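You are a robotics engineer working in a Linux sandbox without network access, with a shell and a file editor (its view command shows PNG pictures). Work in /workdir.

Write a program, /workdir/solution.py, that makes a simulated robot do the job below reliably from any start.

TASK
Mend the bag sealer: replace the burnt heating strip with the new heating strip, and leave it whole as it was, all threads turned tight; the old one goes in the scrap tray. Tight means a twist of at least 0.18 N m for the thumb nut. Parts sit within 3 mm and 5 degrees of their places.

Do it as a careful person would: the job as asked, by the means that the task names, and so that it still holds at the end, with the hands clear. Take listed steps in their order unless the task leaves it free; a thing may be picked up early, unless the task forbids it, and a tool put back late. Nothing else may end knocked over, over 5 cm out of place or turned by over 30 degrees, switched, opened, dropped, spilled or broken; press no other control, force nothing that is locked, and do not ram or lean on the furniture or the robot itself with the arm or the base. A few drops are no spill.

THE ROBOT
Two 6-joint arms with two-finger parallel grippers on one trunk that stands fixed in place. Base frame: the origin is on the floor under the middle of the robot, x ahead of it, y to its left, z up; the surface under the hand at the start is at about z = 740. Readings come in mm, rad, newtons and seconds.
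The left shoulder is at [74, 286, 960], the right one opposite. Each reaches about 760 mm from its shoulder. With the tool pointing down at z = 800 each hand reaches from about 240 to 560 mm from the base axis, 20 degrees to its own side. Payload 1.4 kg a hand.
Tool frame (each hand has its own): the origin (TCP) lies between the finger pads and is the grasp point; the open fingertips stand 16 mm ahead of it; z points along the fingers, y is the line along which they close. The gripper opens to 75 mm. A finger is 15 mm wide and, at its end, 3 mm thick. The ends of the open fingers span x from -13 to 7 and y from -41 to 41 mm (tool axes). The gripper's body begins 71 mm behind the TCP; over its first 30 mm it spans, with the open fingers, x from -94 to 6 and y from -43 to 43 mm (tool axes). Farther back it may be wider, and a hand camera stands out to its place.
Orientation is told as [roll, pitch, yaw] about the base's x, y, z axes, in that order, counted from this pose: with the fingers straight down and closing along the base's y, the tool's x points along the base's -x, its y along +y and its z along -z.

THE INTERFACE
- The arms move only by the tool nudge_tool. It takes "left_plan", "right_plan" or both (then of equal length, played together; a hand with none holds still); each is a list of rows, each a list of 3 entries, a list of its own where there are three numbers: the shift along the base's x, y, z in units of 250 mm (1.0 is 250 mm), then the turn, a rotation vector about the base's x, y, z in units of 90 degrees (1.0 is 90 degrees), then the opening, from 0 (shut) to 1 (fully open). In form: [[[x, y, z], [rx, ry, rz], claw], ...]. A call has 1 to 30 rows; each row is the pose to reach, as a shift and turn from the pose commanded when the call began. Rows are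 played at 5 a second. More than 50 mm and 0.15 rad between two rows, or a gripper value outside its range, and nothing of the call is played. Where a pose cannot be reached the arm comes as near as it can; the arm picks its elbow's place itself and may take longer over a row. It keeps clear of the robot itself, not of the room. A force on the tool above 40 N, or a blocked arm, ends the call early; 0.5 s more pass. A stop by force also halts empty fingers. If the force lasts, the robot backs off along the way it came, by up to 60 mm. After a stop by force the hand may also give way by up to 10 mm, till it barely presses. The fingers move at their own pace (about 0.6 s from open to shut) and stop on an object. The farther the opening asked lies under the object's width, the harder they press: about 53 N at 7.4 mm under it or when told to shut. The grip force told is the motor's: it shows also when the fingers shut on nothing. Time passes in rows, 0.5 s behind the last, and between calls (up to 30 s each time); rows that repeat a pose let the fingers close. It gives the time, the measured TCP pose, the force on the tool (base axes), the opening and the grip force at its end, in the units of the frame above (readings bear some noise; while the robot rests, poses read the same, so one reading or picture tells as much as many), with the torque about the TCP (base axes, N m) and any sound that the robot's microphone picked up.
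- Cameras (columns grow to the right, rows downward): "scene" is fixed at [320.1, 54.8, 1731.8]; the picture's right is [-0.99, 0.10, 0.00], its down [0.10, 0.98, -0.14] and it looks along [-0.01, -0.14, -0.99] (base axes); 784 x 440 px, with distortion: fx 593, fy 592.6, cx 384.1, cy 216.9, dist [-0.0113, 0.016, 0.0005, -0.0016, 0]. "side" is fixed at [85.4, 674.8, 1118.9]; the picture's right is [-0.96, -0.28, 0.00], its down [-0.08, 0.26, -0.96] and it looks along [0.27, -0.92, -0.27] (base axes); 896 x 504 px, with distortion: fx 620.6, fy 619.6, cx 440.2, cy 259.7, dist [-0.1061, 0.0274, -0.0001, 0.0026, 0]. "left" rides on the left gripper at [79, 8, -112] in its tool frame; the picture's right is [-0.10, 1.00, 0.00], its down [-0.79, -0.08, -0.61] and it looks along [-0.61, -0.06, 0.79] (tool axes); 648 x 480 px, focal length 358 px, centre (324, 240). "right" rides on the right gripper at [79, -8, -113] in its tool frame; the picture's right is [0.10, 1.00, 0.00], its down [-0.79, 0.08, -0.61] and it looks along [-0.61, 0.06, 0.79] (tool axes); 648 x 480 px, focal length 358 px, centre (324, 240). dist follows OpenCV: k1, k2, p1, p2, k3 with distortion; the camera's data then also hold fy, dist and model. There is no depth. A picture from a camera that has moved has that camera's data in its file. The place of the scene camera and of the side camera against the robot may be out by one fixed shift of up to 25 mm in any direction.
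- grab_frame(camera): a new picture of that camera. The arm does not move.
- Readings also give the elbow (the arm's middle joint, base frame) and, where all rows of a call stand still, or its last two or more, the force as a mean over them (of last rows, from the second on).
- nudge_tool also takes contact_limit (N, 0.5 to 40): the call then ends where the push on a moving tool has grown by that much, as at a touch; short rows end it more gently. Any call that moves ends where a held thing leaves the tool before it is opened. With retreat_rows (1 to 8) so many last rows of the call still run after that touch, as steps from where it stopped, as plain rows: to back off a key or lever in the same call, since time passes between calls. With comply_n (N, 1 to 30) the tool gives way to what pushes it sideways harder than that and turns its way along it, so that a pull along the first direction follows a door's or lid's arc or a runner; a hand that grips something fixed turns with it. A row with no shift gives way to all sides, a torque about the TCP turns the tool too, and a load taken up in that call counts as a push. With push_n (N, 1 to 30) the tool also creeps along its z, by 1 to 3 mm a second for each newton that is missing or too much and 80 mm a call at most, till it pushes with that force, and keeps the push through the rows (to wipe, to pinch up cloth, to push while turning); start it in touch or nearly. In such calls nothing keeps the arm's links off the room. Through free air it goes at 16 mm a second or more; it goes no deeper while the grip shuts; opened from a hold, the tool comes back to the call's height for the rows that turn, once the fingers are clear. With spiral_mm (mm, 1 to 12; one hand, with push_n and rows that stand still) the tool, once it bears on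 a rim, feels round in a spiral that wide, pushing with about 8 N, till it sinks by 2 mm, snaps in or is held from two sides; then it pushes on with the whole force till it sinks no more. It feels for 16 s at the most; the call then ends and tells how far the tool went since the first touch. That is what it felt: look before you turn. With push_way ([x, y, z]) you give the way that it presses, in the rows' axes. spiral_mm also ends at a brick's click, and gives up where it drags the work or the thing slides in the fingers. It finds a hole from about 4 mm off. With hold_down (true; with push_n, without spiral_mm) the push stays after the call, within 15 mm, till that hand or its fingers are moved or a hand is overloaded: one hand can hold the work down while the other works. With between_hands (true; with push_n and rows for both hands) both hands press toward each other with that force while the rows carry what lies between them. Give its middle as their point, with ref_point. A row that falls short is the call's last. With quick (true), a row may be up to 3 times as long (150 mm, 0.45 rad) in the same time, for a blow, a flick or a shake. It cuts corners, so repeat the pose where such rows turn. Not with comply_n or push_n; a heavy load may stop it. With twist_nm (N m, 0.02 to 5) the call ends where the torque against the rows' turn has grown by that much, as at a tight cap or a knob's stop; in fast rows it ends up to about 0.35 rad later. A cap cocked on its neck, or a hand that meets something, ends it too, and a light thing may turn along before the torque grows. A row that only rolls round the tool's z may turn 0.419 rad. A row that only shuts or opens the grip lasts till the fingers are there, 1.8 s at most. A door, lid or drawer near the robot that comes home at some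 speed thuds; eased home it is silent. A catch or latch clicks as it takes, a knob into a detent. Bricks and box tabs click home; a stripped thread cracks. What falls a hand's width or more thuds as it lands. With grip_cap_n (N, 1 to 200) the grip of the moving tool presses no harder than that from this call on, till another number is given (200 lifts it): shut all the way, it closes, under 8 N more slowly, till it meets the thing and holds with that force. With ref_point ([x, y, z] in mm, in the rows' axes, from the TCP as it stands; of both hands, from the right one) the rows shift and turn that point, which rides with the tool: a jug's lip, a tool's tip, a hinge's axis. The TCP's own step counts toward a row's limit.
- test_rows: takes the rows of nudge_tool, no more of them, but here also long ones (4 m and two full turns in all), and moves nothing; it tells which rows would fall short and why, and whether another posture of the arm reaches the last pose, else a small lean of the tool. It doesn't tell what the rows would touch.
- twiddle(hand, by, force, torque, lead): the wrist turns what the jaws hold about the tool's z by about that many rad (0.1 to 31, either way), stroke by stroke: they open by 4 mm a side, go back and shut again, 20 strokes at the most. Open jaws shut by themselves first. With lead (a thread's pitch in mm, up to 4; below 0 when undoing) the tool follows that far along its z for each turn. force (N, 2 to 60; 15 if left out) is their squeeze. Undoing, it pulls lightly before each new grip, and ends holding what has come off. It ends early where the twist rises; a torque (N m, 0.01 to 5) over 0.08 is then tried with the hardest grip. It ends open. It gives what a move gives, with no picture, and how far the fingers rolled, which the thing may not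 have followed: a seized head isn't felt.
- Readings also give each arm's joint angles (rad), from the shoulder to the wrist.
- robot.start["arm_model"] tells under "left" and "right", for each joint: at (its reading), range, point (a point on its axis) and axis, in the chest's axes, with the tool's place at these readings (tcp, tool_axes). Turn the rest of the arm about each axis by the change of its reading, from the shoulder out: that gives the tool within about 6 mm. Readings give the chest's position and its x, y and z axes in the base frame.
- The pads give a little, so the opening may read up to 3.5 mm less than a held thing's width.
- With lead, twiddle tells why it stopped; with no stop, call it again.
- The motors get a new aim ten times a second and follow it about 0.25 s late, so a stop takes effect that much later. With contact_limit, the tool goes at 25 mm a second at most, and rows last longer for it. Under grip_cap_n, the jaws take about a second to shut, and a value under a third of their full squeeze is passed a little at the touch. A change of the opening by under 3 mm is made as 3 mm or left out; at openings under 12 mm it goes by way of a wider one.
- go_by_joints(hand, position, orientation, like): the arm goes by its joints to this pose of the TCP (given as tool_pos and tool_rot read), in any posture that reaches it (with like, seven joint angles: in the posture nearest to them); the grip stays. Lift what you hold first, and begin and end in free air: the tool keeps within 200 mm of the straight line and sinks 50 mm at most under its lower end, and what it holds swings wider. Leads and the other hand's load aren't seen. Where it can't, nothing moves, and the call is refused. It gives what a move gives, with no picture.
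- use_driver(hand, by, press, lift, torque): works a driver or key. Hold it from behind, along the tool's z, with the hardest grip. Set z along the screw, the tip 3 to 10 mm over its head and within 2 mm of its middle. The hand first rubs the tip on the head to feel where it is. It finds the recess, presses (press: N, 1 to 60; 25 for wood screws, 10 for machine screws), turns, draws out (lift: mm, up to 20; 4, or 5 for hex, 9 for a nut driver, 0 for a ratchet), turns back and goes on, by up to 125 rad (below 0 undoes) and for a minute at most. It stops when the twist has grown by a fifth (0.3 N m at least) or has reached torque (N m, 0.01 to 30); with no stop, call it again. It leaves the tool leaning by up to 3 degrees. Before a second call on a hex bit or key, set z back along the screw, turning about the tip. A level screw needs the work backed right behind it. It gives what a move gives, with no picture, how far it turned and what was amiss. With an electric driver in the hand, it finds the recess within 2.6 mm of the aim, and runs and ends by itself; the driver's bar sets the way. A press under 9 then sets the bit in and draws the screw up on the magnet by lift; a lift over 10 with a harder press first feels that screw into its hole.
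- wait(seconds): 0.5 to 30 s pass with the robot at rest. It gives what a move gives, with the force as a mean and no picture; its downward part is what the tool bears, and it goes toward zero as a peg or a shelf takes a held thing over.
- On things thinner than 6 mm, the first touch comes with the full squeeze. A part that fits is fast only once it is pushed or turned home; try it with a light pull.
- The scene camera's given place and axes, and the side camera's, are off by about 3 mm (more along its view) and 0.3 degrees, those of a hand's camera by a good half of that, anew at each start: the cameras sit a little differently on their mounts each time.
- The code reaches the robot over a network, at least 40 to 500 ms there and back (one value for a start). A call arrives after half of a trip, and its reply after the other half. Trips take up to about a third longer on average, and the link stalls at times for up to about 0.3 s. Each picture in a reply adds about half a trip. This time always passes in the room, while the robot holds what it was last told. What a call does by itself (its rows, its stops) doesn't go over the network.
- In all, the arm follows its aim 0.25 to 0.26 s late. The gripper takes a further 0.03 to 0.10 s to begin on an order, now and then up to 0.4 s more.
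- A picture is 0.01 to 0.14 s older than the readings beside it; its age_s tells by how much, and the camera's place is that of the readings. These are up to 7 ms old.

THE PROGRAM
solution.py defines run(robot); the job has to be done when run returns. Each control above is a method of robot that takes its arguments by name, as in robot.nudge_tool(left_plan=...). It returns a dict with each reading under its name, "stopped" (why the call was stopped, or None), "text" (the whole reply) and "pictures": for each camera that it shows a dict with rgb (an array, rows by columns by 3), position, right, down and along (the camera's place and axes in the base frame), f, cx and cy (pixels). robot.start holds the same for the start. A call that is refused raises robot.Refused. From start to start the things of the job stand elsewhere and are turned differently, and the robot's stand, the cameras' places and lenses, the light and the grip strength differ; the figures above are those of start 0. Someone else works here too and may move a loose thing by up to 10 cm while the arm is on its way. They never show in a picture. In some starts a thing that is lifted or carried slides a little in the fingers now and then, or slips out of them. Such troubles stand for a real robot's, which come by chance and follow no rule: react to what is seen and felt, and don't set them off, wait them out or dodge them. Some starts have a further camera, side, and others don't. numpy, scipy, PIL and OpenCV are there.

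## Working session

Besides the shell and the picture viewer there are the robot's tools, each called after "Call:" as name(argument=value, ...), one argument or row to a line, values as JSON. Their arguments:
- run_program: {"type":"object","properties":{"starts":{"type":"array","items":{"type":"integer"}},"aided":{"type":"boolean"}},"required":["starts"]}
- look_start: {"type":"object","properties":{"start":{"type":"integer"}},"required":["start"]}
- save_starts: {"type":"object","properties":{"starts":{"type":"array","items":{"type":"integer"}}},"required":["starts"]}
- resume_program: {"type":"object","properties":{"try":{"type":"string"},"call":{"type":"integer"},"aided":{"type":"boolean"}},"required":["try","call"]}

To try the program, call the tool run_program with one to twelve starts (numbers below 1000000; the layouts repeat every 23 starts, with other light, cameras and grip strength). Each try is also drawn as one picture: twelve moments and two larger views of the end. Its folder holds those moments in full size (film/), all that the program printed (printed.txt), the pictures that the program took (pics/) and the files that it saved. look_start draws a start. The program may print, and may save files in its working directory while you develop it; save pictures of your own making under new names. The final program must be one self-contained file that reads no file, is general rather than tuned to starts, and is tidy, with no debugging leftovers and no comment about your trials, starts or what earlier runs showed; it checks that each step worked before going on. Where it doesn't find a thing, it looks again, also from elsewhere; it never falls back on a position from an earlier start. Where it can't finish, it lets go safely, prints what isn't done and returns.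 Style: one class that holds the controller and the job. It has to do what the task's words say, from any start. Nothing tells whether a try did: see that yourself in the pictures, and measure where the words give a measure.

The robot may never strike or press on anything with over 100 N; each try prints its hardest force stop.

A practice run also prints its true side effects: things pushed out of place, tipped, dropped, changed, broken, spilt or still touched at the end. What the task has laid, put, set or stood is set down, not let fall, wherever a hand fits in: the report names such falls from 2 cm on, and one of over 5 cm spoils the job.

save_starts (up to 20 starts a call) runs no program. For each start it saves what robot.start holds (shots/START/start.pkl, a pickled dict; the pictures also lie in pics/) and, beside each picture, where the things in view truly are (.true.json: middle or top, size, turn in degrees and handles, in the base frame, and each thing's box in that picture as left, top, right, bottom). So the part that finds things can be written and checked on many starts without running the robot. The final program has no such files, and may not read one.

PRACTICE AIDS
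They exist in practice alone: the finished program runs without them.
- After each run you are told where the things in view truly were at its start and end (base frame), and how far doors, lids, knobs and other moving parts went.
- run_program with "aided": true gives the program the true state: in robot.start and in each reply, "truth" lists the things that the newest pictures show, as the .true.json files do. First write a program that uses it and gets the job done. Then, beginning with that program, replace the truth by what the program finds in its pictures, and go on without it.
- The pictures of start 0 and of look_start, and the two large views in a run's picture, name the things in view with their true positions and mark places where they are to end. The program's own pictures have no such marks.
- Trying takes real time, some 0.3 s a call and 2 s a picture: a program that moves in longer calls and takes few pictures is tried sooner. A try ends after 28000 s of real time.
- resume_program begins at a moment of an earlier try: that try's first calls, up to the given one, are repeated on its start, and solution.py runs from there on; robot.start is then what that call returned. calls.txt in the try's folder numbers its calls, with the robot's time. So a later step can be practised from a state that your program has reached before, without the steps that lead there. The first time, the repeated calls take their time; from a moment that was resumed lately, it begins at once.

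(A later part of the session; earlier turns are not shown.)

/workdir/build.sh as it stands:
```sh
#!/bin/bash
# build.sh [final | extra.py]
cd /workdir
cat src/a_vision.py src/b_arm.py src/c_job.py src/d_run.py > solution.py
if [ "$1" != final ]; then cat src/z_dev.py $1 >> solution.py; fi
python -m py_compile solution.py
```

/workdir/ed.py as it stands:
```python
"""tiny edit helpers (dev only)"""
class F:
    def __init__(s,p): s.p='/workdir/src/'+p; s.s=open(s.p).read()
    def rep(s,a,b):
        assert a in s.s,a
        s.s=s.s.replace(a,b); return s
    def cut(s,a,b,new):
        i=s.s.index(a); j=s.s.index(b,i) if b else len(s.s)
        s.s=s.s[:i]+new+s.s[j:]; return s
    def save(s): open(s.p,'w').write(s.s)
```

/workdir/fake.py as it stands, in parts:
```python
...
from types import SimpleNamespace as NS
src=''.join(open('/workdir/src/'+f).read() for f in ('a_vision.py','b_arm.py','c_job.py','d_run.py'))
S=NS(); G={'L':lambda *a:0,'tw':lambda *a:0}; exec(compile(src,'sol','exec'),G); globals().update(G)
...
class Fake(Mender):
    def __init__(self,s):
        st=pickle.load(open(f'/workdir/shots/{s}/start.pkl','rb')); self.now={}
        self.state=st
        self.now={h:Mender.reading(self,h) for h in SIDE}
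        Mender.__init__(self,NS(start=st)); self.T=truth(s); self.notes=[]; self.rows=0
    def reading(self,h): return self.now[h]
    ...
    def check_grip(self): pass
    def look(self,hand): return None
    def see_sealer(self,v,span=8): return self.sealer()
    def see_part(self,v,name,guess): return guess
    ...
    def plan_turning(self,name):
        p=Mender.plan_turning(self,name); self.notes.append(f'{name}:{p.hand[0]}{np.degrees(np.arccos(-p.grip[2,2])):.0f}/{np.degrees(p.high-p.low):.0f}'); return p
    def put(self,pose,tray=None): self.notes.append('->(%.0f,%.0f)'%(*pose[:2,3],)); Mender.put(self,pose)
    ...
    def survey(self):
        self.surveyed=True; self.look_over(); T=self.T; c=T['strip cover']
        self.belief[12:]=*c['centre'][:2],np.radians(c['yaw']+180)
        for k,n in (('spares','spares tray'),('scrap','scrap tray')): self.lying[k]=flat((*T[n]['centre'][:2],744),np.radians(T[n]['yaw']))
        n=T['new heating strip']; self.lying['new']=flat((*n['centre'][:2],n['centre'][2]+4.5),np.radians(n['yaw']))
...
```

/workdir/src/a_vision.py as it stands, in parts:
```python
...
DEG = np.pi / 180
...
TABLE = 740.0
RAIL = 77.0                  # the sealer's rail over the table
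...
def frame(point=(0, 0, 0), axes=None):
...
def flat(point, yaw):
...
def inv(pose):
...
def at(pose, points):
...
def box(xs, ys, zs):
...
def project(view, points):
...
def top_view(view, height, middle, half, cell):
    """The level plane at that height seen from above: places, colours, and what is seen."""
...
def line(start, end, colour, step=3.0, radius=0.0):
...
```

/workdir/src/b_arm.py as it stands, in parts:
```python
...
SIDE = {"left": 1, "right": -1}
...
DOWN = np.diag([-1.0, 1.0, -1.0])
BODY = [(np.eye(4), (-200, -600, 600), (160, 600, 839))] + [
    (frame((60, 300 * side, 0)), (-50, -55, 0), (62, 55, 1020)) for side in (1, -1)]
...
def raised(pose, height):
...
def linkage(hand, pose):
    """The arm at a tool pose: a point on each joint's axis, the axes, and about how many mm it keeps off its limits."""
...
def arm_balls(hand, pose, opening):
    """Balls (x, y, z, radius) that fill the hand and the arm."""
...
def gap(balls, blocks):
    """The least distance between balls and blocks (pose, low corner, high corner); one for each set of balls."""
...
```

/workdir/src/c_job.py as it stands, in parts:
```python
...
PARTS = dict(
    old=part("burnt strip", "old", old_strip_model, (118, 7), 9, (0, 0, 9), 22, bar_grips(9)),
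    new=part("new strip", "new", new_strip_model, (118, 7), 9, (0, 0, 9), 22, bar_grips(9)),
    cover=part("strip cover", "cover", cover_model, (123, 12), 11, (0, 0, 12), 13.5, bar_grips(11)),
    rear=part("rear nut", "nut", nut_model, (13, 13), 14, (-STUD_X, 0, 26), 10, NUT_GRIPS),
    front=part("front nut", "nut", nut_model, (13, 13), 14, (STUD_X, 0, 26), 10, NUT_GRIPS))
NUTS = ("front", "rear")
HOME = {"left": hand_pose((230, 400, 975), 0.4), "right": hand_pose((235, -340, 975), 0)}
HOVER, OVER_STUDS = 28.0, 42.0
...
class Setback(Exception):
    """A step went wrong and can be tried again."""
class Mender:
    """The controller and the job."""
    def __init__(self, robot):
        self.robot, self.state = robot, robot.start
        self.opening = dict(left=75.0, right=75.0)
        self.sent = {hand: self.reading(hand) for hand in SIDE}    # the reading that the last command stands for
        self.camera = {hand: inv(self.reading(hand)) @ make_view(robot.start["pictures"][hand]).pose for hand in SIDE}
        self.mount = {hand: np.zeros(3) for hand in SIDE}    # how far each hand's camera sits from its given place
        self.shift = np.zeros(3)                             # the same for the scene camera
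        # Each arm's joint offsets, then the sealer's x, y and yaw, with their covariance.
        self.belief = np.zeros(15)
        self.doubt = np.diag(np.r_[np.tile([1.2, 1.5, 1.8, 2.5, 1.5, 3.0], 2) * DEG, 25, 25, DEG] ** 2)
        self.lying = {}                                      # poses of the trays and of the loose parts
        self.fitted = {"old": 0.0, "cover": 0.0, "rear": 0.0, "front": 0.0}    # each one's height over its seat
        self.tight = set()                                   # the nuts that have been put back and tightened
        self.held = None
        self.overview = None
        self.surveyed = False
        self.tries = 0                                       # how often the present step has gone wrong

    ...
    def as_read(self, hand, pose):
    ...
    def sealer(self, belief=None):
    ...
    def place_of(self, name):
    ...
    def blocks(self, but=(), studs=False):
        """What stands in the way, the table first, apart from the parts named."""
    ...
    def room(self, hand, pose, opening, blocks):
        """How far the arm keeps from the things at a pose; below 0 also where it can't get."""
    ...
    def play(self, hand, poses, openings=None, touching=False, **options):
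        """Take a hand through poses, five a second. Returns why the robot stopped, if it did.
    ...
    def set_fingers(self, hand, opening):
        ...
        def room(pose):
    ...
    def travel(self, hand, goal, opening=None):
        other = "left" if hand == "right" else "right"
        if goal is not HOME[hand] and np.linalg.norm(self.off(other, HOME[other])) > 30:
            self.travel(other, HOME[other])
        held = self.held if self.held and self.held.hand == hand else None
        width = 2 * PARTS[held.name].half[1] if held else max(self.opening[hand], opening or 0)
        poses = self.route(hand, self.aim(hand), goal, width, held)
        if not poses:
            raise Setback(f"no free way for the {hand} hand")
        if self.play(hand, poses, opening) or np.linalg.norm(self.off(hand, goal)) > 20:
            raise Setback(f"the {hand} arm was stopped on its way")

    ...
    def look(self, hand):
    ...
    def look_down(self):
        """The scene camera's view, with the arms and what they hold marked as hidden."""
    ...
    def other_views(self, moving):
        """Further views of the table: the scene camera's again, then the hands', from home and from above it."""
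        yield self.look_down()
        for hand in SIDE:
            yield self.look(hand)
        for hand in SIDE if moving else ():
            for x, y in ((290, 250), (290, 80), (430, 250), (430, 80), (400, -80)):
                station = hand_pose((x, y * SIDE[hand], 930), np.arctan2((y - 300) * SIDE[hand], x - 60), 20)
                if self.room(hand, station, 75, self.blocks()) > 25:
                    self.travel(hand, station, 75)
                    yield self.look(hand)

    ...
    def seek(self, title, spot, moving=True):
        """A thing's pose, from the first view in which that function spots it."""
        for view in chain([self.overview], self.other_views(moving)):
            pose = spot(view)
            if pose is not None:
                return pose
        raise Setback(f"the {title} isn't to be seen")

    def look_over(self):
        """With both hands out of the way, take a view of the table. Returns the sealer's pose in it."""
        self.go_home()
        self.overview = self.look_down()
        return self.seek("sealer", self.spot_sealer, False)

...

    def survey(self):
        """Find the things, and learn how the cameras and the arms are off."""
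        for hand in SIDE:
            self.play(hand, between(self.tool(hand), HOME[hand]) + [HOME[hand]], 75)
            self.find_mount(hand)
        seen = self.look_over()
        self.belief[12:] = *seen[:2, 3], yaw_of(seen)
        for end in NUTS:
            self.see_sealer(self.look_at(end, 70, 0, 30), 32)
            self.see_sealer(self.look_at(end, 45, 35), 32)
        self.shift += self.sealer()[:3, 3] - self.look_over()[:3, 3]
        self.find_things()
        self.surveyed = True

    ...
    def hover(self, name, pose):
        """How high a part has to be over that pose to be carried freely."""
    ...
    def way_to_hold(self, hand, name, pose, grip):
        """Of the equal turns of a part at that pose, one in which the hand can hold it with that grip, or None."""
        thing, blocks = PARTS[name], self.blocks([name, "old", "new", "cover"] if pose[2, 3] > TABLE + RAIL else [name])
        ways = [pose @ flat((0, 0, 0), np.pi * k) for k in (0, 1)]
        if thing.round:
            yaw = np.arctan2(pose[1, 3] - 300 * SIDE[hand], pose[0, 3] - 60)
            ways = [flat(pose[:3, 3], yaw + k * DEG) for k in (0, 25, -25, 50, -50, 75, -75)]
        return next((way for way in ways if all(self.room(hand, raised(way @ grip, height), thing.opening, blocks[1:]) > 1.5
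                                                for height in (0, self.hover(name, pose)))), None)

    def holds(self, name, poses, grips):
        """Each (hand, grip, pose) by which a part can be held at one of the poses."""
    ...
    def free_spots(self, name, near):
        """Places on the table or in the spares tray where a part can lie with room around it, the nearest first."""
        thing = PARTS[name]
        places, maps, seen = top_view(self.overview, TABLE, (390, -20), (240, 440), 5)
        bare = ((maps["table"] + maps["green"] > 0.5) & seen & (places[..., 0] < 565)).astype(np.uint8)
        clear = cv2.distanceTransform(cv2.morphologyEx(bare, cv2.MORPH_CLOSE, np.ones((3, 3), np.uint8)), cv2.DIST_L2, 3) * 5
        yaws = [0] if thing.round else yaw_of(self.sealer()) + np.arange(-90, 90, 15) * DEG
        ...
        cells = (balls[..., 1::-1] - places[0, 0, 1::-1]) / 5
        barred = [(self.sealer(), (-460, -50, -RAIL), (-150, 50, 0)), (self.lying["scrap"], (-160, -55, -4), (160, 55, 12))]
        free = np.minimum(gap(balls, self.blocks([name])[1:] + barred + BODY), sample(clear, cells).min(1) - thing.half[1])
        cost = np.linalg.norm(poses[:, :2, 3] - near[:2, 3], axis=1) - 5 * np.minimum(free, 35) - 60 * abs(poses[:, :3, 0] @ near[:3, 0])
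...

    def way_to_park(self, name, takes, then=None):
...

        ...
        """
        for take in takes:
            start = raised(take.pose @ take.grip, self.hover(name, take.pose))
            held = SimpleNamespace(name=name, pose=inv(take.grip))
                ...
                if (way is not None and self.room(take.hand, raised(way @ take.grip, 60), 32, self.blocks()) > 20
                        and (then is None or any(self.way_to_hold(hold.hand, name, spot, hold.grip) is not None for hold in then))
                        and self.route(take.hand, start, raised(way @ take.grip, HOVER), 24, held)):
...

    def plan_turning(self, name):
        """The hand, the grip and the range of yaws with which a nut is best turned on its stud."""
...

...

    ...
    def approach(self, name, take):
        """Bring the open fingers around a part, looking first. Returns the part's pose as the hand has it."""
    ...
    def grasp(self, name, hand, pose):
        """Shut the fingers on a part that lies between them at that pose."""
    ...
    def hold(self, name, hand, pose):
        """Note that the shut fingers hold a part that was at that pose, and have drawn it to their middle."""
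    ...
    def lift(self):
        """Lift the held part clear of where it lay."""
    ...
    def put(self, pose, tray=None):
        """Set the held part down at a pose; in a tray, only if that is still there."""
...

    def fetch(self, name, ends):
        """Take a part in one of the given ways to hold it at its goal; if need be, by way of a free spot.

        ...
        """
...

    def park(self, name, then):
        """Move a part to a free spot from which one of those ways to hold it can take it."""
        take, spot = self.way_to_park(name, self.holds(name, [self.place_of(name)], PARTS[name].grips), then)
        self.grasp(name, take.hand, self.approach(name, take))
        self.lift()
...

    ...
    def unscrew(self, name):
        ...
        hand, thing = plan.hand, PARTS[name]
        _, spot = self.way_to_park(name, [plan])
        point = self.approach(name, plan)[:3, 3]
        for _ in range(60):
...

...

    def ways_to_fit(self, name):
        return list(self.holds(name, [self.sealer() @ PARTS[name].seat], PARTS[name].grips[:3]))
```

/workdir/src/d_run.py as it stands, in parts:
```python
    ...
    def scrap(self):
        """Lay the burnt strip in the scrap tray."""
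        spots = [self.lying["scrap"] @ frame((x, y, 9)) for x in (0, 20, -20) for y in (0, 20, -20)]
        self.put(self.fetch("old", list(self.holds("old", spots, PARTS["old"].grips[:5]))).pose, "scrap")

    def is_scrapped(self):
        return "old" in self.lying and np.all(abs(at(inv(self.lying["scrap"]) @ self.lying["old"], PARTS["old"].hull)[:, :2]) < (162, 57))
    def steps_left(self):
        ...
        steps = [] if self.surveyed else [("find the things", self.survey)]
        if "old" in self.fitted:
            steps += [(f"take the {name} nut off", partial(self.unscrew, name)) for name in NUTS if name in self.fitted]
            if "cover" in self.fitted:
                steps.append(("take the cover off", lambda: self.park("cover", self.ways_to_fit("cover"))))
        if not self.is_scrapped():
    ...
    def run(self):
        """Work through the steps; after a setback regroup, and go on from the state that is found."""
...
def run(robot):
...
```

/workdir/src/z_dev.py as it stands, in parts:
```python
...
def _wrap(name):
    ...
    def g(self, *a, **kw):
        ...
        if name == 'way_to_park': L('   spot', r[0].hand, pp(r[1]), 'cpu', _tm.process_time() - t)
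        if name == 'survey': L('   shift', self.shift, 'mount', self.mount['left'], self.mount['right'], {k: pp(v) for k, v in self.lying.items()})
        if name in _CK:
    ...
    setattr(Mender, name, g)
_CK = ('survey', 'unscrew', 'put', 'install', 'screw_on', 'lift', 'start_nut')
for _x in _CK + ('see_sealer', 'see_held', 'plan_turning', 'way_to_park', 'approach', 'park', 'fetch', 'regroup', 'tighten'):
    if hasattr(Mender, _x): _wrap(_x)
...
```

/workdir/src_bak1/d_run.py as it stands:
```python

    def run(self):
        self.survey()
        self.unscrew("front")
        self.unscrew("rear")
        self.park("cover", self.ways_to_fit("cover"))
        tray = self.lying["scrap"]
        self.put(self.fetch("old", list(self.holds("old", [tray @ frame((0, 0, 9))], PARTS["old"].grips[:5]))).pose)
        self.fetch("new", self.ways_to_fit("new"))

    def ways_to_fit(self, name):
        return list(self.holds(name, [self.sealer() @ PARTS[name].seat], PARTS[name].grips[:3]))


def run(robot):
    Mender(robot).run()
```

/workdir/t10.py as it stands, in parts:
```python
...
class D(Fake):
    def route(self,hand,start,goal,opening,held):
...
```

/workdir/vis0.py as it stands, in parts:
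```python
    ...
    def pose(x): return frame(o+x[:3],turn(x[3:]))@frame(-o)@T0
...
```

```bash
cd /workdir && cat > e_3.py <<'E'
from ed import F
f=F('c_job.py')
f.rep('''        held = self.held if self.held and self.held.hand == hand else None
        width =''','''        if opening and opening < self.opening[hand] - 10:
            self.set_fingers(hand, opening)
        held = self.held if self.held and self.held.hand == hand else None
        width =''')
f.rep('''        return next((way for way in ways if all(self.room(hand, raised(way @ grip, height), thing.opening, blocks[1:]) > 1.5
                                                for height in (0, self.hover(name, pose)))), None)
''','''        return next((way for way in ways if all(self.room(hand, raised(way @ grip, height), thing.opening + wider, blocks[1:]) > 1.5
                                                for height, wider in ((0, 0), (self.hover(name, pose), 8)))), None)
''')
f.rep('''        for take in takes:
            start =''','''        def within_reach(spot, hold):
            return all(self.way_to_hold(hold.hand, name, frame(shift) @ spot, hold.grip) is not None
                       for shift in box((-6, 6), (-6, 6), (0,)))

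        for take in takes:
            start =''')
f.rep('''(then is None or any(self.way_to_hold(hold.hand, name, spot, hold.grip) is not None for hold in then))''','''any(within_reach(spot, hold) for hold in then or [take])''')
f.save()
E
python e_3.py; cat > t11.py <<'E'
import sys; from fake import *
def pp(T): return '%s %s' % (T[:3, 3].round(0), (Rotation.from_matrix(T[:3, :3]@DOWN).as_euler('xyz') / DEG).round(0))
class D(Fake):
    def way_to_park(self,name,takes,then=None):
        if name=='new':
            print({k:pp(v) for k,v in self.lying.items()})
            takes=list(takes); print(len(takes),[(t.hand,pp(t.pose@t.grip)) for t in takes])
            thing=PARTS[name]; pose=self.place_of(name)
            for hand in SIDE:
              for g in thing.grips[5:]:
                for k in (0,1):
                    way=pose@flat((0,0,0),np.pi*k); T=way@g; R=self.as_read(hand,T)
                    print(hand,pp(T),'ease %.0f body %.1f %.1f gap %.1f'%(linkage(hand,T)[2],gap(arm_balls(hand,R,25)[:-4],BODY),gap(arm_balls(hand,raised(R,28),33)[:-4],BODY),gap(arm_balls(hand,T,25),self.blocks([name])[1:])))
            raise SystemExit
        return Fake.way_to_park(self,name,takes,then)
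D(9).run()
E
python t11.py
```

```text
{'spares': '[ 271. -161.  744.] [180.   0.  88.]', 'scrap': '[326. 144. 744.] [180.   0.   2.]', 'new': '[ 178. -143.  748.] [-180.    0.  -90.]', 'front': '[360.  35. 754.] [-180.    0.  139.]', 'rear': '[ 270. -220.  758.] [-180.    0. -134.]', 'cover': '[ 525. -205.  751.] [180.   0. -84.]', 'old': '[326. 144. 753.] [-180.    0. -178.]'}
2 [('right', '[ 185. -209.  759.] [24.  0. 90.]'), ('left', '[185. -77. 759.] [-24.   0. -90.]')]
left [ 181. -209.  758.] [10.  0. 90.] ease -171 body -16.2 -12.7 gap 10.0
left [175. -77. 758.] [ 10.   0. -90.] ease 94 body -39.8 -29.4 gap 25.1
left [ 175. -209.  758.] [-10.   0.  90.] ease -197 body -39.8 -29.4 gap 21.2
left [181. -77. 758.] [-10.   0. -90.] ease 70 body -16.2 -12.7 gap 13.8
left [ 182. -209.  759.] [15.  0. 90.] ease -164 body -9.8 -8.1 gap 7.5
left [174. -77. 759.] [ 15.   0. -90.] ease 98 body -45.0 -33.0 gap 27.4
left [ 174. -209.  759.] [-15.   0.  90.] ease -203 body -45.0 -33.0 gap 22.6
left [182. -77. 759.] [-15.   0. -90.] ease 62 body -9.8 -8.1 gap 11.4
left [ 183. -209.  759.] [20.  0. 90.] ease -156 body -3.2 -3.4 gap 5.1
left [173. -77. 759.] [ 20.   0. -90.] ease 101 body -49.7 -36.2 gap 28.1
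left [ 173. -209.  759.] [-20.   0.  90.] ease -209 body -49.7 -36.2 gap 23.4
left [183. -77. 759.] [-20.   0. -90.] ease 54 body -3.2 -3.4 gap 9.0
left [ 185. -209.  759.] [24.  0. 90.] ease -149 body 2.1 0.5 gap 3.2
left [171. -77. 759.] [ 24.   0. -90.] ease 103 body -53.3 -38.6 gap 28.8
left [ 171. -209.  759.] [-24.   0.  90.] ease -214 body -53.3 -38.6 gap 24.1
left [185. -77. 759.] [-24.   0. -90.] ease 46 body 2.1 0.5 gap 7.1
right [ 181. -209.  758.] [10.  0. 90.] ease 66 body -16.2 -12.7 gap 10.0
right [175. -77. 758.] [ 10.   0. -90.] ease -143 body -39.8 -29.4 gap 25.1
right [ 175. -209.  758.] [-10.   0.  90.] ease 19 body -39.8 -29.4 gap 21.2
right [181. -77. 758.] [-10.   0. -90.] ease -94 body -16.2 -12.7 gap 13.8
right [ 182. -209.  759.] [15.  0. 90.] ease 80 body -9.8 -8.1 gap 7.5
right [174. -77. 759.] [ 15.   0. -90.] ease -157 body -45.0 -33.0 gap 27.4
right [ 174. -209.  759.] [-15.   0.  90.] ease 11 body -45.0 -33.0 gap 22.6
right [182. -77. 759.] [-15.   0. -90.] ease -82 body -9.8 -8.1 gap 11.4
right [ 183. -209.  759.] [20.  0. 90.] ease 94 body -3.2 -3.4 gap 5.1
right [173. -77. 759.] [ 20.   0. -90.] ease -171 body -49.7 -36.2 gap 28.1
right [ 173. -209.  759.] [-20.   0.  90.] ease 4 body -49.7 -36.2 gap 23.4
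right [183. -77. 759.] [-20.   0. -90.] ease -70 body -3.2 -3.4 gap 9.0
right [ 185. -209.  759.] [24.  0. 90.] ease 106 body 2.1 0.5 gap 3.2
right [171. -77. 759.] [ 24.   0. -90.] ease -182 body -53.3 -38.6 gap 28.8
right [ 171. -209.  759.] [-24.   0.  90.] ease 1 body -53.3 -38.6 gap 24.1
right [185. -77. 759.] [-24.   0. -90.] ease -61 body 2.1 0.5 gap 7.1
```

```bash
cd /workdir && ls shots/9/pics; python mont.py v/a.png 2 1 shots/9/pics/*scene.png runs/015_start9/film/11*.png
```

```text
000_left.json
000_left.png
000_left.true.json
000_right.json
000_right.png
000_right.true.json
000_scene.json
000_scene.png
000_scene.true.json
000_side.json
000_side.png
000_side.true.json
```

```bash
cd /workdir && cat > t11.py <<'E'
import sys; from fake import *
def pp(T): return '%s %s' % (T[:3, 3].round(0), (Rotation.from_matrix(T[:3, :3]@DOWN).as_euler('xyz') / DEG).round(0))
class D(Fake):
    def way_to_park(self,name,takes,then=None):
        if name=='new':
            takes=list(takes)
            for take in takes:
                start = raised(take.pose @ take.grip, self.hover(name, take.pose)); held = SimpleNamespace(name=name, pose=inv(take.grip))
                c=[0]*5
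                for spot in self.free_spots(name,take.pose):
                    c[0]+=1; way = self.way_to_hold(take.hand, name, spot, take.grip)
                    if way is None: continue
                    c[1]+=1
                    if not self.room(take.hand, raised(way @ take.grip, 60), 32, self.blocks()) > 20: continue
                    c[2]+=1
                    if not any(self.way_to_hold(h.hand,name,spot,h.grip) is not None for h in then): continue
                    c[3]+=1
                    if self.route(take.hand, start, raised(way @ take.grip, HOVER), 24, held): c[4]+=1; print(pp(way))
                    if c[4]>4 or c[3]>30: break
                print(take.hand,c, [(h.hand,pp(h.pose@h.grip)) for h in then])
            raise SystemExit
        return Fake.way_to_park(self,name,takes,then)
D(9).run()
E
python t11.py; timeout 100 python fake.py 9 | cut -c1-300
```

```text
right [3, 0, 0, 0, 0] [('right', '[ 433. -171.  835.] [ 0.  0. 81.]'), ('right', '[ 432. -174.  835.] [ -0. -10.  81.]'), ('right', '[ 433. -168.  834.] [ 0. 10. 81.]')]
left [3, 0, 0, 0, 0] [('right', '[ 433. -171.  835.] [ 0.  0. 81.]'), ('right', '[ 432. -174.  835.] [ -0. -10.  81.]'), ('right', '[ 433. -168.  834.] [ 0. 10. 81.]')]
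Setback: no place to put the new strip down.
Setback: no place to put the new strip down.
Setback: no place to put the new strip down.
Setback: no place to put the new strip down.
Setback: no place to put the new strip down.
Setback: no place to put the new strip down.
Setback: no place to put the new strip down.
Setback: no place to put the new strip down.
Not done: fit the new strip; fit the strip cover; screw the front nut on; screw the rear nut on.
9 ok front:l15/138 ->(360,35) rear:r10/100 ->(270,-220) cover:r0 ->(525,-205) old:r0 ->(326,144) t314 cpu9
```

View /workdir/v/a.png

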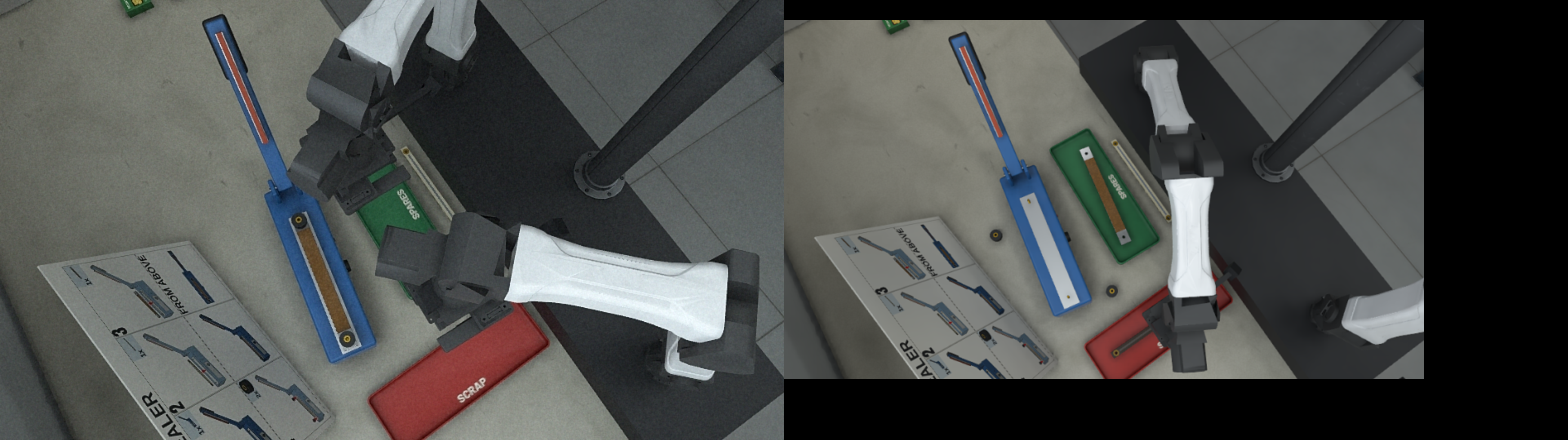

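```bash
cd /workdir && cat > e_4.py <<'E'
from ed import F
f=F('c_job.py')
f.rep('''self.blocks([name, "old", "new", "cover"] if pose[2, 3] > TABLE + RAIL else [name])''','''self.blocks(PARTS if pose[2, 3] > TABLE + RAIL else [name])''')
f.rep('''        barred = [(self.sealer(), (-460, -50, -RAIL), (-150, 50, 0)), (self.lying["scrap"], (-160, -55, -4), (160, 55, 12))]
''','''        barred = [(self.sealer(), (-460, -50, -RAIL), (-150, 50, 0)), (self.lying["scrap"], (-160, -55, -4), (160, 55, 12))] + [
            (pose, PARTS[other].hull[0] - 10, PARTS[other].hull[-1] + 10) for other, pose in self.lying.items() if other in PARTS and other != name]
''')
f.cut('    def fetch(self, name, ends):','    def park(','''    def way_to_take(self, name, ends):
        """The first of the given ways to hold a part that can take it from where it is, and its pose then; or None."""
        ways = ((end, self.way_to_hold(end.hand, name, self.place_of(name), end.grip)) for end in ends)
        return next(((end, way) for end, way in ways if way is not None), None)

    def fetch(self, name, ends):
        """Take a part in one of the given ways to hold it at its goal; if need be, by way of a free spot.

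        Returns that way.
        """
        if ends and not self.way_to_take(name, ends):
            self.park(name, ends)
        if not self.way_to_take(name, ends):
            raise Setback(f"no hand can bring the {PARTS[name].title} to its place")
        end, way = self.way_to_take(name, ends)
        self.grasp(name, end.hand, self.approach(name, SimpleNamespace(hand=end.hand, grip=end.grip, pose=way)))
        self.lift()
        return end

''')
f.save()
F('d_run.py').rep('''        if "old" in self.fitted:
            steps +=''','''        if "old" in self.fitted:
            if "new" in self.lying and not self.way_to_take("new", self.ways_to_fit("new")):
                steps.append(("lay the new strip ready", lambda: self.park("new", self.ways_to_fit("new"))))
            steps +=''').save()
E
python e_4.py; cat > fakeall.sh <<'E'
for i in "0 1 2 3 4 5 6 7 8 9 10" "11 12 13 14 15 16 17 18 19 20 21 22"; do python fake.py $i > /tmp/f_${i%% *}.txt 2>&1 & done; wait; cat /tmp/f_0.txt /tmp/f_11.txt | grep -v "is mended" | uniq -c | cut -c5-250
E
sed -i "s/self.notes.append(f'{name}:{p.hand\[0\]}{np.degrees(np.arccos(-p.grip\[2,2\])):.0f}\/{np.degrees(p.high-p.low):.0f}')/0/" fake.py; bash fakeall.sh
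```

```text
  1 0 ok ->(405,35) ->(360,-220) cover:r0 ->(360,-55) old:r0 ->(326,146) new:r0 cover:r0 front:l25 rear:r10 t696 cpu3
  1 1 ok ->(495,140) ->(300,-295) cover:r0 ->(375,80) old:l20 ->(383,282) new:r0 cover:r0 front:l15 rear:r15 t708 cpu4
  1 2 ok ->(450,140) ->(345,-160) cover:r0 ->(345,5) old:l10 ->(366,228) new:r0 cover:r0 front:l15 rear:r10 t695 cpu4
  1 3 ok ->(420,80) ->(345,-280) cover:r0 ->(375,-70) old:l30 ->(397,194) new:r0 cover:r0 front:l20 rear:r10 t706 cpu4
  1 4 ok ->(390,155) ->(345,-70) cover:r0 ->(315,-250) old:l0 ->(344,268) new:r0 cover:r0 front:l15 rear:r15 t706 cpu5
  1 5 ok ->(375,155) ->(345,-130) cover:r0 ->(345,-325) old:l0 ->(391,277) new:r0 cover:r0 front:l15 rear:r10 t701 cpu4
  8 Setback: no place to put the strip cover down.
  1 Not done: take the cover off; lay the burnt strip in the scrap tray; fit the new strip; fit the strip cover; screw the front nut on; screw the rear nut on.
  1 6 ok ->(405,20) ->(375,-70) t283 cpu45
  1 7 ok ->(480,20) ->(345,-175) cover:r0 ->(510,-325) old:r0 ->(364,136) new:r0 cover:r0 front:r15 rear:r15 t698 cpu4
  1 Setback: no free way for the right hand.
  1 8 ok ->(435,155) ->(390,-160) cover:r0 ->(405,-325) old:l10 ->(383,276) new:r0 cover:r0 ->(315,-340) cover:r0 front:l15 rear:r15 t716 cpu7
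  1 9 ok new:r24 ->(270,-160) ->(360,35) ->(255,-370) cover:r0 ->(525,-205) old:r0 ->(326,144) new:r0 cover:r0 front:l15 rear:r10 t721 cpu6
  1 10 ok ->(465,35) ->(390,-325) cover:r0 ->(315,-385) old:r0 ->(225,-10) old:l0 ->(379,182) new:r0 cover:r0 front:r15 rear:r15 t712 cpu5
  1 11 ok ->(330,80) ->(375,-205) cover:r0 ->(315,-55) old:l10 ->(357,181) new:r0 cover:r0 front:l15 rear:r15 t674 cpu5
  1 12 ok ->(360,50) ->(495,-205) cover:r10 ->(510,-355) old:r0 ->(319,157) new:r0 cover:r0 front:l15 rear:r0 t696 cpu5
  1 13 ok ->(375,80) ->(390,-205) cover:r0 ->(330,-25) old:l20 ->(385,193) new:r0 cover:r0 front:l15 rear:r15 t688 cpu4
  1 14 ok ->(465,35) ->(345,-280) cover:r0 ->(405,20) old:r0 ->(240,-280) old:l20 ->(406,271) new:r0 cover:r0 front:l35 rear:r0 t754 cpu5
  1 15 ok ->(435,50) ->(510,-265) cover:r0 ->(525,-100) old:r0 ->(348,146) new:r0 cover:r0 front:r15 rear:r10 t686 cpu4
  1 16 ok ->(495,35) ->(375,-220) cover:r0 ->(360,-385) old:r0 ->(338,145) new:r0 cover:r0 front:l15 rear:r15 t678 cpu6
  1 17 ok ->(525,155) ->(360,-205) cover:r0 ->(270,-265) old:l0 ->(461,255) new:r0 cover:r0 front:l15 rear:r10 t716 cpu12
  1 18 ok ->(420,-10) ->(360,-310) cover:r0 ->(330,-85) old:r0 ->(336,150) new:r0 cover:r0 front:r15 rear:r15 t666 cpu4
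  1 19 ok ->(495,-10) ->(345,-310) cover:r0 ->(375,-115) old:r0 ->(361,126) new:r10 cover:r0 front:r15 rear:r15 t666 cpu3
  1 20 ok ->(510,20) ->(390,-445) cover:r0 ->(270,-85) old:r0 ->(390,20) old:l0 ->(433,180) new:r0 cover:r0 front:r30 rear:r15 t730 cpu5
  1 21 ok ->(375,20) ->(390,-175) cover:r0 ->(330,-25) old:r0 ->(347,126) new:r0 cover:r0 front:l15 rear:r15 t674 cpu3
  1 22 ok ->(480,155) ->(375,-145) cover:r0 ->(375,50) old:l20 ->(540,230) old:l0 ->(338,276) new:r0 cover:r0 front:l15 rear:r10 t724 cpu5
```

```bash
cd /workdir && cat > t12.py <<'E'
import sys; from fake import *
import cv2
def pp(T): return '%s %s' % (T[:3, 3].round(0), (Rotation.from_matrix(T[:3, :3]@DOWN).as_euler('xyz') / DEG).round(0))
class D(Fake):
    def way_to_park(self,name,takes,then=None):
        if name=='cover':
            im=np.array(self.robot.start['pictures']['scene']['rgb'])[...,::-1].copy(); v=self.overview
            def draw(pose,col,name='cover'):
                p=project(v,at(pose,[(-PARTS[name].half[0],0,0),(PARTS[name].half[0],0,0)])).astype(int); cv2.line(im,tuple(p[0]),tuple(p[1]),col,1 if name=='cover' else 8)
            takes=list(takes); print([(t.hand,pp(t.pose@t.grip)) for t in takes[:4]], [(h.hand,pp(h.pose@h.grip)) for h in then])
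            take=takes[0]; c=[0]*4; ok=[]
            for spot in self.free_spots(name,take.pose):
                c[0]+=1; way = self.way_to_hold(take.hand, name, spot, take.grip)
                if way is None: 
                    if c[0]%8==0: draw(spot,(0,0,255))
                    continue
                c[1]+=1
                if not self.room(take.hand, raised(way @ take.grip, 60), 32, self.blocks()) > 20: draw(spot,(0,255,255)); continue
                c[2]+=1; ok.append(spot)
            for s in ok: draw(s,(0,255,0))
            for n in NUTS: draw(self.lying[n],(255,0,255),n)
            print(c); cv2.imwrite('v/p%d.png'%self.s,im)
            raise SystemExit
        return Fake.way_to_park(self,name,takes,then)
for s in map(int,sys.argv[1:]):
    d=D(s); d.s=s
    try: d.run()
    except SystemExit: pass
E
python t12.py 6 8 17 10; python mont.py v/a.png 2 1 v/p6.png v/p8.png v/p17.png v/p10.png
```

```text
[('right', '[ 455. -158.  836.] [ 0.  0. 76.]'), ('right', '[ 454. -161.  836.] [  0. -10.  76.]'), ('right', '[ 456. -155.  835.] [-0. 10. 76.]'), ('right', '[ 458. -159.  837.] [10.  0. 76.]')] [('right', '[ 455. -158.  836.] [ 0.  0. 76.]'), ('right', '[ 454. -161.  836.] [  0. -10.  76.]'), ('right', '[ 456. -155.  835.] [-0. 10. 76.]')]
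[57, 0, 0, 0]
[('right', '[479. -98. 836.] [  0.   0. 105.]'), ('right', '[ 480. -100.  836.] [ -0. -10. 105.]'), ('left', '[444.  32. 836.] [ -0. -10. -75.]'), ('right', '[478. -95. 835.] [  0.  10. 105.]')] [('right', '[479. -98. 836.] [  0.   0. 105.]'), ('right', '[ 480. -100.  836.] [ -0. -10. 105.]'), ('left', '[444.  32. 836.] [ -0. -10. -75.]'), ('right', '[478. -95. 835.] [  0.  10. 105.]')]
[736, 543, 537, 0]
[('right', '[452. -60. 836.] [ 0.  0. 96.]'), ('left', '[438.  72. 836.] [  0.   0. -84.]'), ('right', '[452. -62. 836.] [  0. -10.  96.]'), ('left', '[438.  74. 836.] [  0. -10. -84.]')] [('right', '[452. -60. 836.] [ 0.  0. 96.]'), ('left', '[438.  72. 836.] [  0.   0. -84.]'), ('right', '[452. -62. 836.] [  0. -10.  96.]'), ('left', '[438.  74. 836.] [  0. -10. -84.]')]
[369, 183, 183, 0]
[('right', '[ 491. -217.  836.] [ 0.  0. 93.]'), ('right', '[ 492. -220.  836.] [  0. -10.  93.]'), ('right', '[ 491. -214.  835.] [ 0. 10. 93.]'), ('right', '[482. -85. 837.] [ 10.  -0. -87.]')] [('right', '[ 491. -217.  836.] [ 0.  0. 93.]'), ('right', '[ 492. -220.  836.] [  0. -10.  93.]'), ('right', '[ 491. -214.  835.] [ 0. 10. 93.]')]
[110, 10, 10, 0]
```

View /workdir/v/a.png

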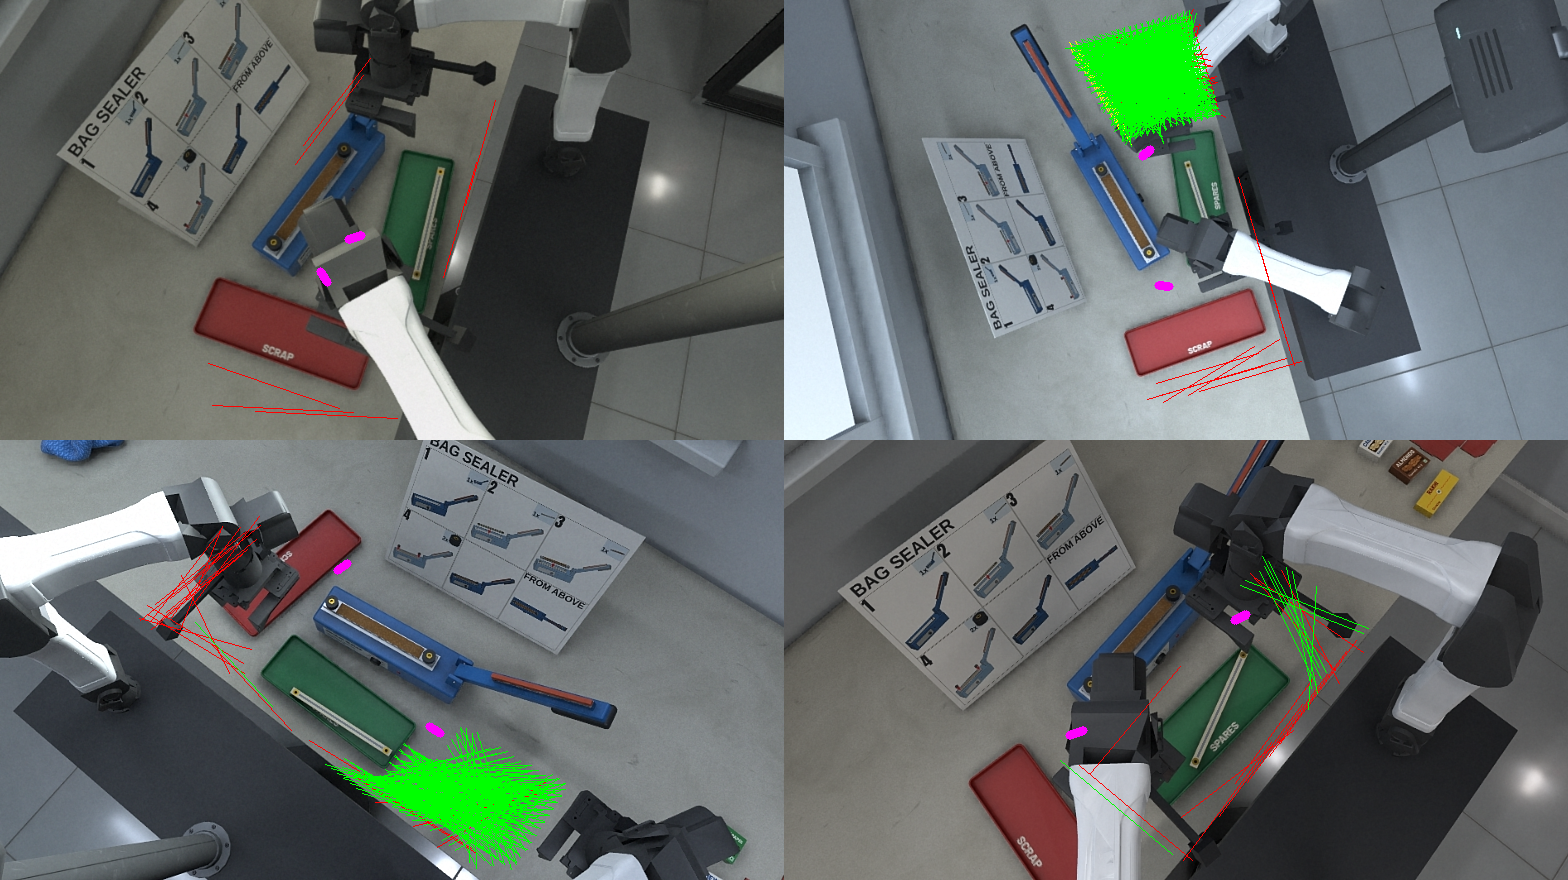

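```bash
cd /workdir && cat > e_5.py <<'E'
from ed import F
f=F('c_job.py')
f.rep('''        self.overview = self.look_down()
        return self.seek(''','''        self.overviews = [self.look_down()] + [self.look(hand) for hand in SIDE]
        return self.seek(''')
f.rep('''        self.overview = None
''','''        self.reserved = {}                                   # spots kept free for bars that are still on the sealer
        self.overviews = []
''')
f.rep('''        """Further views of the table: the scene camera's again, then the hands', from home and from above it."""
        yield self.look_down()
        for hand in SIDE:
            yield self.look(hand)
        for hand in SIDE if moving else ():''','''        """Further views of the table: the scene camera's again and, if they may move, the hands' from above it."""
        yield self.look_down()
        for hand in SIDE if moving else ():''')
f.rep('chain([self.overview], self.other_views(moving))','chain(self.overviews, self.other_views(moving))')
f.rep('"""With both hands out of the way, take a view of the table. Returns the sealer\'s pose in it."""','"""With both hands out of the way, take each camera\'s view of the table. Returns the sealer\'s pose there."""')
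f.cut('        places, maps, seen = top_view(self.overview, TABLE','        clear = cv2','''        tops = [top_view(view, TABLE, (390, -50), (240, 480), 5) for view in self.overviews]
        places = tops[0][0]
        bare = np.any([(maps["table"] + maps["green"] > 0.5) & seen for _, maps, seen in tops], axis=0) & (places[..., 0] < 565)
''')
f.rep('cv2.morphologyEx(bare, cv2','cv2.morphologyEx(bare.astype(np.uint8), cv2')
f.rep('''        barred = [(self.sealer(), (-460, -50, -RAIL), (-150, 50, 0)), (self.lying["scrap"], (-160, -55, -4), (160, 55, 12))] + [
            (pose, PARTS[other].hull[0] - 10, PARTS[other].hull[-1] + 10) for other, pose in self.lying.items() if other in PARTS and other != name]
''','''        taken = {other: pose for other, pose in self.reserved.items() if other in self.fitted} | self.lying
        barred = [(self.sealer(), (-460, -50, -RAIL), (-150, 50, 0)), (self.lying["scrap"], (-160, -55, -4), (160, 55, 12))] + [
            (pose, PARTS[other].hull[0] - 10, PARTS[other].hull[-1] + 10) for other, pose in taken.items() if other in PARTS and other != name]
''')
f.rep('''    def plan_turning(self, name):''','''    def ways_to_goal(self, name):
        """The ways to hold a bar where it is to end: the burnt strip in the scrap tray, the others on the sealer."""
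        if name == "old":
            spots = [self.lying["scrap"] @ flat((x, y, 9), yaw * DEG)
                     for x, y, yaw in ((0, 0, 0), (0, 20, 0), (0, -20, 0), (0, 0, 10), (0, 0, -10), (20, 20, 0), (20, -20, 0), (-20, 20, 0), (-20, -20, 0))]
            return list(self.holds(name, spots, PARTS[name].grips[:5]))
        return list(self.holds(name, [self.sealer() @ PARTS[name].seat], PARTS[name].grips[:3]))

    def way_to_take(self, name, ends):
        """The first of the given ways to hold a part that can take it from where it is, and its pose then; or None."""
        ways = ((end, self.way_to_hold(end.hand, name, self.place_of(name), end.grip)) for end in ends)
        return next(((end, way) for end, way in ways if way is not None), None)

    def way_to_move(self, name, then):
        return self.way_to_park(name, self.holds(name, [self.place_of(name)], PARTS[name].grips), then)

    def reserve_spots(self):
        """Keep spots for the cover and, if it has to change hands, the burnt strip: few places suit them."""
        self.reserved = {}
        for name in ("old", "cover"):
            if name in self.fitted and (name == "cover" or not self.way_to_take(name, self.ways_to_goal(name))):
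                with suppress(Setback):
                    self.reserved[name] = self.way_to_move(name, self.ways_to_goal(name))[1]

    def plan_turning(self, name):''')
i=f.s.rindex('    def way_to_take('); j=f.s.index('    def fetch(',i); f.s=f.s[:i]+f.s[j:]
f.rep('self.way_to_park(name, self.holds(name, [self.place_of(name)], PARTS[name].grips), then)\n        self.grasp','self.way_to_move(name, then)\n        self.grasp')
f.rep('''        _, spot = self.way_to_park(name, [plan])
''','''        self.reserve_spots()
        _, spot = self.way_to_park(name, [plan])
''')
f.cut('''
    def ways_to_fit(self, name):''',None,'')
f.s=f.s.replace('ways_to_fit','ways_to_goal')
f.rep('''        start = raised(take.pose @ take.grip, self.hover(name, take.pose))''','''        start = raised(take.pose @ take.grip, self.hover(name, take.pose))''')
f.save()
f=F('d_run.py'); f.s=f.s.replace('ways_to_fit','ways_to_goal')
f.cut('        spots = [self.lying["scrap"]','    def is_scrapped','''        self.put(self.fetch("old", self.ways_to_goal("old")).pose, "scrap")

''').save()
s=open('fake.py').read()
i=s.index('    def look_over(self):'); j=s.index('    def survey')
s=s[:i]+'''    def grab(self,camera):
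        p=dict(self.robot.start['pictures'][camera]); p['rgb']=np.full_like(p['rgb'],150)
        if camera!='scene':
            T=self.now[camera]@self.camera[camera]; p.update(position=T[:3,3],right=T[:3,0],down=T[:3,1],along=T[:3,2])
        return dict(pictures={camera:p})
    def spot_sealer(self,v): return self.sealer()
'''+s[j:]
s=s.replace("    def look(self,hand): return None\n","    def look(self,hand): return Mender.look(self,hand) if sys._getframe(1).f_code.co_name in ('look_over','<listcomp>') else None\n")
s=s.replace("NS(start=st)","NS(start=st,grab_frame=self.grab)").replace("self.surveyed=True; self.look_over(); T=self.T;","self.surveyed=True; T=self.T; [self.play(h,[HOME[h]]) for h in SIDE]; self.look_over();")
open('fake.py','w').write(s)
E
python e_5.py; bash fakeall.sh
```

```text
  1 0 ok ->(525,85) ->(345,-320) cover:r0 ->(375,-110) old:r0 ->(326,146) new:r0 cover:r0 front:l25 rear:r10 t702 cpu6
  1 1 ok ->(495,145) ->(300,-290) cover:r0 ->(375,70) old:l20 ->(383,282) new:r0 cover:r0 front:l15 rear:r15 t708 cpu6
  1 2 ok ->(450,145) ->(345,-230) cover:r0 ->(345,-35) old:l10 ->(366,228) new:r0 cover:r0 front:l15 rear:r10 t696 cpu6
  1 3 ok ->(495,100) ->(345,-275) cover:r0 ->(375,-65) old:l30 ->(397,174) new:r0 cover:r0 front:l20 rear:r10 t708 cpu6
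  1 4 ok ->(390,160) ->(285,-260) cover:r0 ->(345,-20) old:l0 ->(344,268) new:r0 cover:r0 front:l15 rear:r15 t704 cpu7
  1 5 ok ->(510,160) ->(345,-215) cover:r0 ->(345,-35) old:l0 ->(391,277) new:r0 cover:r0 front:l15 rear:r10 t695 cpu6
  1 6 ok ->(405,25) ->(375,-65) cover:r0 ->(240,190) old:r10 ->(418,123) new:r0 cover:r0 front:l25 rear:r15 t705 cpu5
  1 7 ok ->(480,25) ->(510,-365) cover:r0 ->(360,-80) old:r0 ->(364,136) new:r0 cover:r0 front:r15 rear:r15 t696 cpu6
  1 8 ok ->(435,160) ->(345,-245) cover:r0 ->(405,-200) old:l10 ->(383,276) new:r0 cover:r0 front:l15 rear:r15 t695 cpu6
  1 9 ok new:r24 ->(270,-155) ->(360,40) ->(255,-380) cover:r0 ->(525,-215) old:r0 ->(326,144) new:r0 cover:r0 front:l15 rear:r10 t719 cpu7
  1 10 ok ->(360,70) ->(390,-245) cover:r0 ->(330,-395) old:r0 ->(405,-80) old:r30 ->(396,159) new:r0 cover:r0 front:r15 rear:r15 t700 cpu8
  1 11 ok ->(315,55) ->(345,-320) cover:r0 ->(330,-125) old:l10 ->(352,161) new:r0 cover:r0 front:l15 rear:r15 t679 cpu7
  1 12 ok ->(360,40) ->(330,-80) cover:r0 ->(525,-155) old:r0 ->(319,157) new:r0 cover:r0 front:l15 rear:r0 t678 cpu6
  1 13 ok ->(375,85) ->(375,-320) cover:r0 ->(375,-125) old:l20 ->(385,193) new:r0 cover:r0 front:l15 rear:r15 t691 cpu6
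  1 14 ok ->(525,70) ->(345,-275) cover:r0 ->(225,-215) old:r0 ->(435,40) old:l0 ->(406,271) new:r0 cover:r0 front:l35 rear:r0 t758 cpu8
  1 15 ok ->(435,55) ->(240,-380) cover:r0 ->(510,-245) old:r0 ->(348,146) new:r0 cover:r0 front:r15 rear:r10 t704 cpu8
  1 16 ok ->(495,40) ->(375,-320) cover:r0 ->(345,-140) old:r0 ->(338,145) new:r0 cover:r0 front:l15 rear:r15 t668 cpu6
  1 17 ok ->(315,115) ->(270,-215) cover:r0 ->(315,-305) old:l0 ->(461,255) new:r0 cover:r0 front:l15 rear:r10 t709 cpu11
  1 18 ok ->(435,-5) ->(345,-365) cover:r0 ->(345,-170) old:r0 ->(336,150) new:r0 cover:r0 front:r15 rear:r15 t667 cpu6
  1 19 ok ->(495,-5) ->(300,-410) cover:r0 ->(360,-200) old:r0 ->(361,126) new:r10 cover:r0 front:r15 rear:r15 t673 cpu6
  1 20 ok ->(450,-35) ->(420,-290) cover:r0 ->(405,70) old:r0 ->(270,-110) old:l0 ->(433,180) new:r0 cover:r0 front:r30 rear:r15 t725 cpu7
  1 21 ok ->(300,40) ->(390,-305) cover:r0 ->(390,-110) old:r0 ->(347,126) new:r0 cover:r0 front:l15 rear:r15 t676 cpu6
  1 22 ok ->(510,160) ->(375,-215) cover:r0 ->(330,145) old:r0 ->(375,-20) old:l0 ->(338,276) new:r0 cover:r0 front:l15 rear:r10 t731 cpu8
```

```bash
cd /workdir && sed -i "s/'regroup', 'tighten')/'regroup', 'takes_twist', 'onto_stud', 'check_seat', 'find_things', 'set_aside')/; s/_CK = ('survey', 'unscrew', 'put', 'install', 'screw_on', 'lift', 'start_nut')/_CK = ('survey', 'unscrew', 'put', 'install', 'screw_on', 'lift', 'start_nut', 'regroup')/" src/z_dev.py && sed -i "s/if name == 'survey': L(/if name == 'find_things': L(/" src/z_dev.py && ./build.sh
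```

```text
(no output)
```

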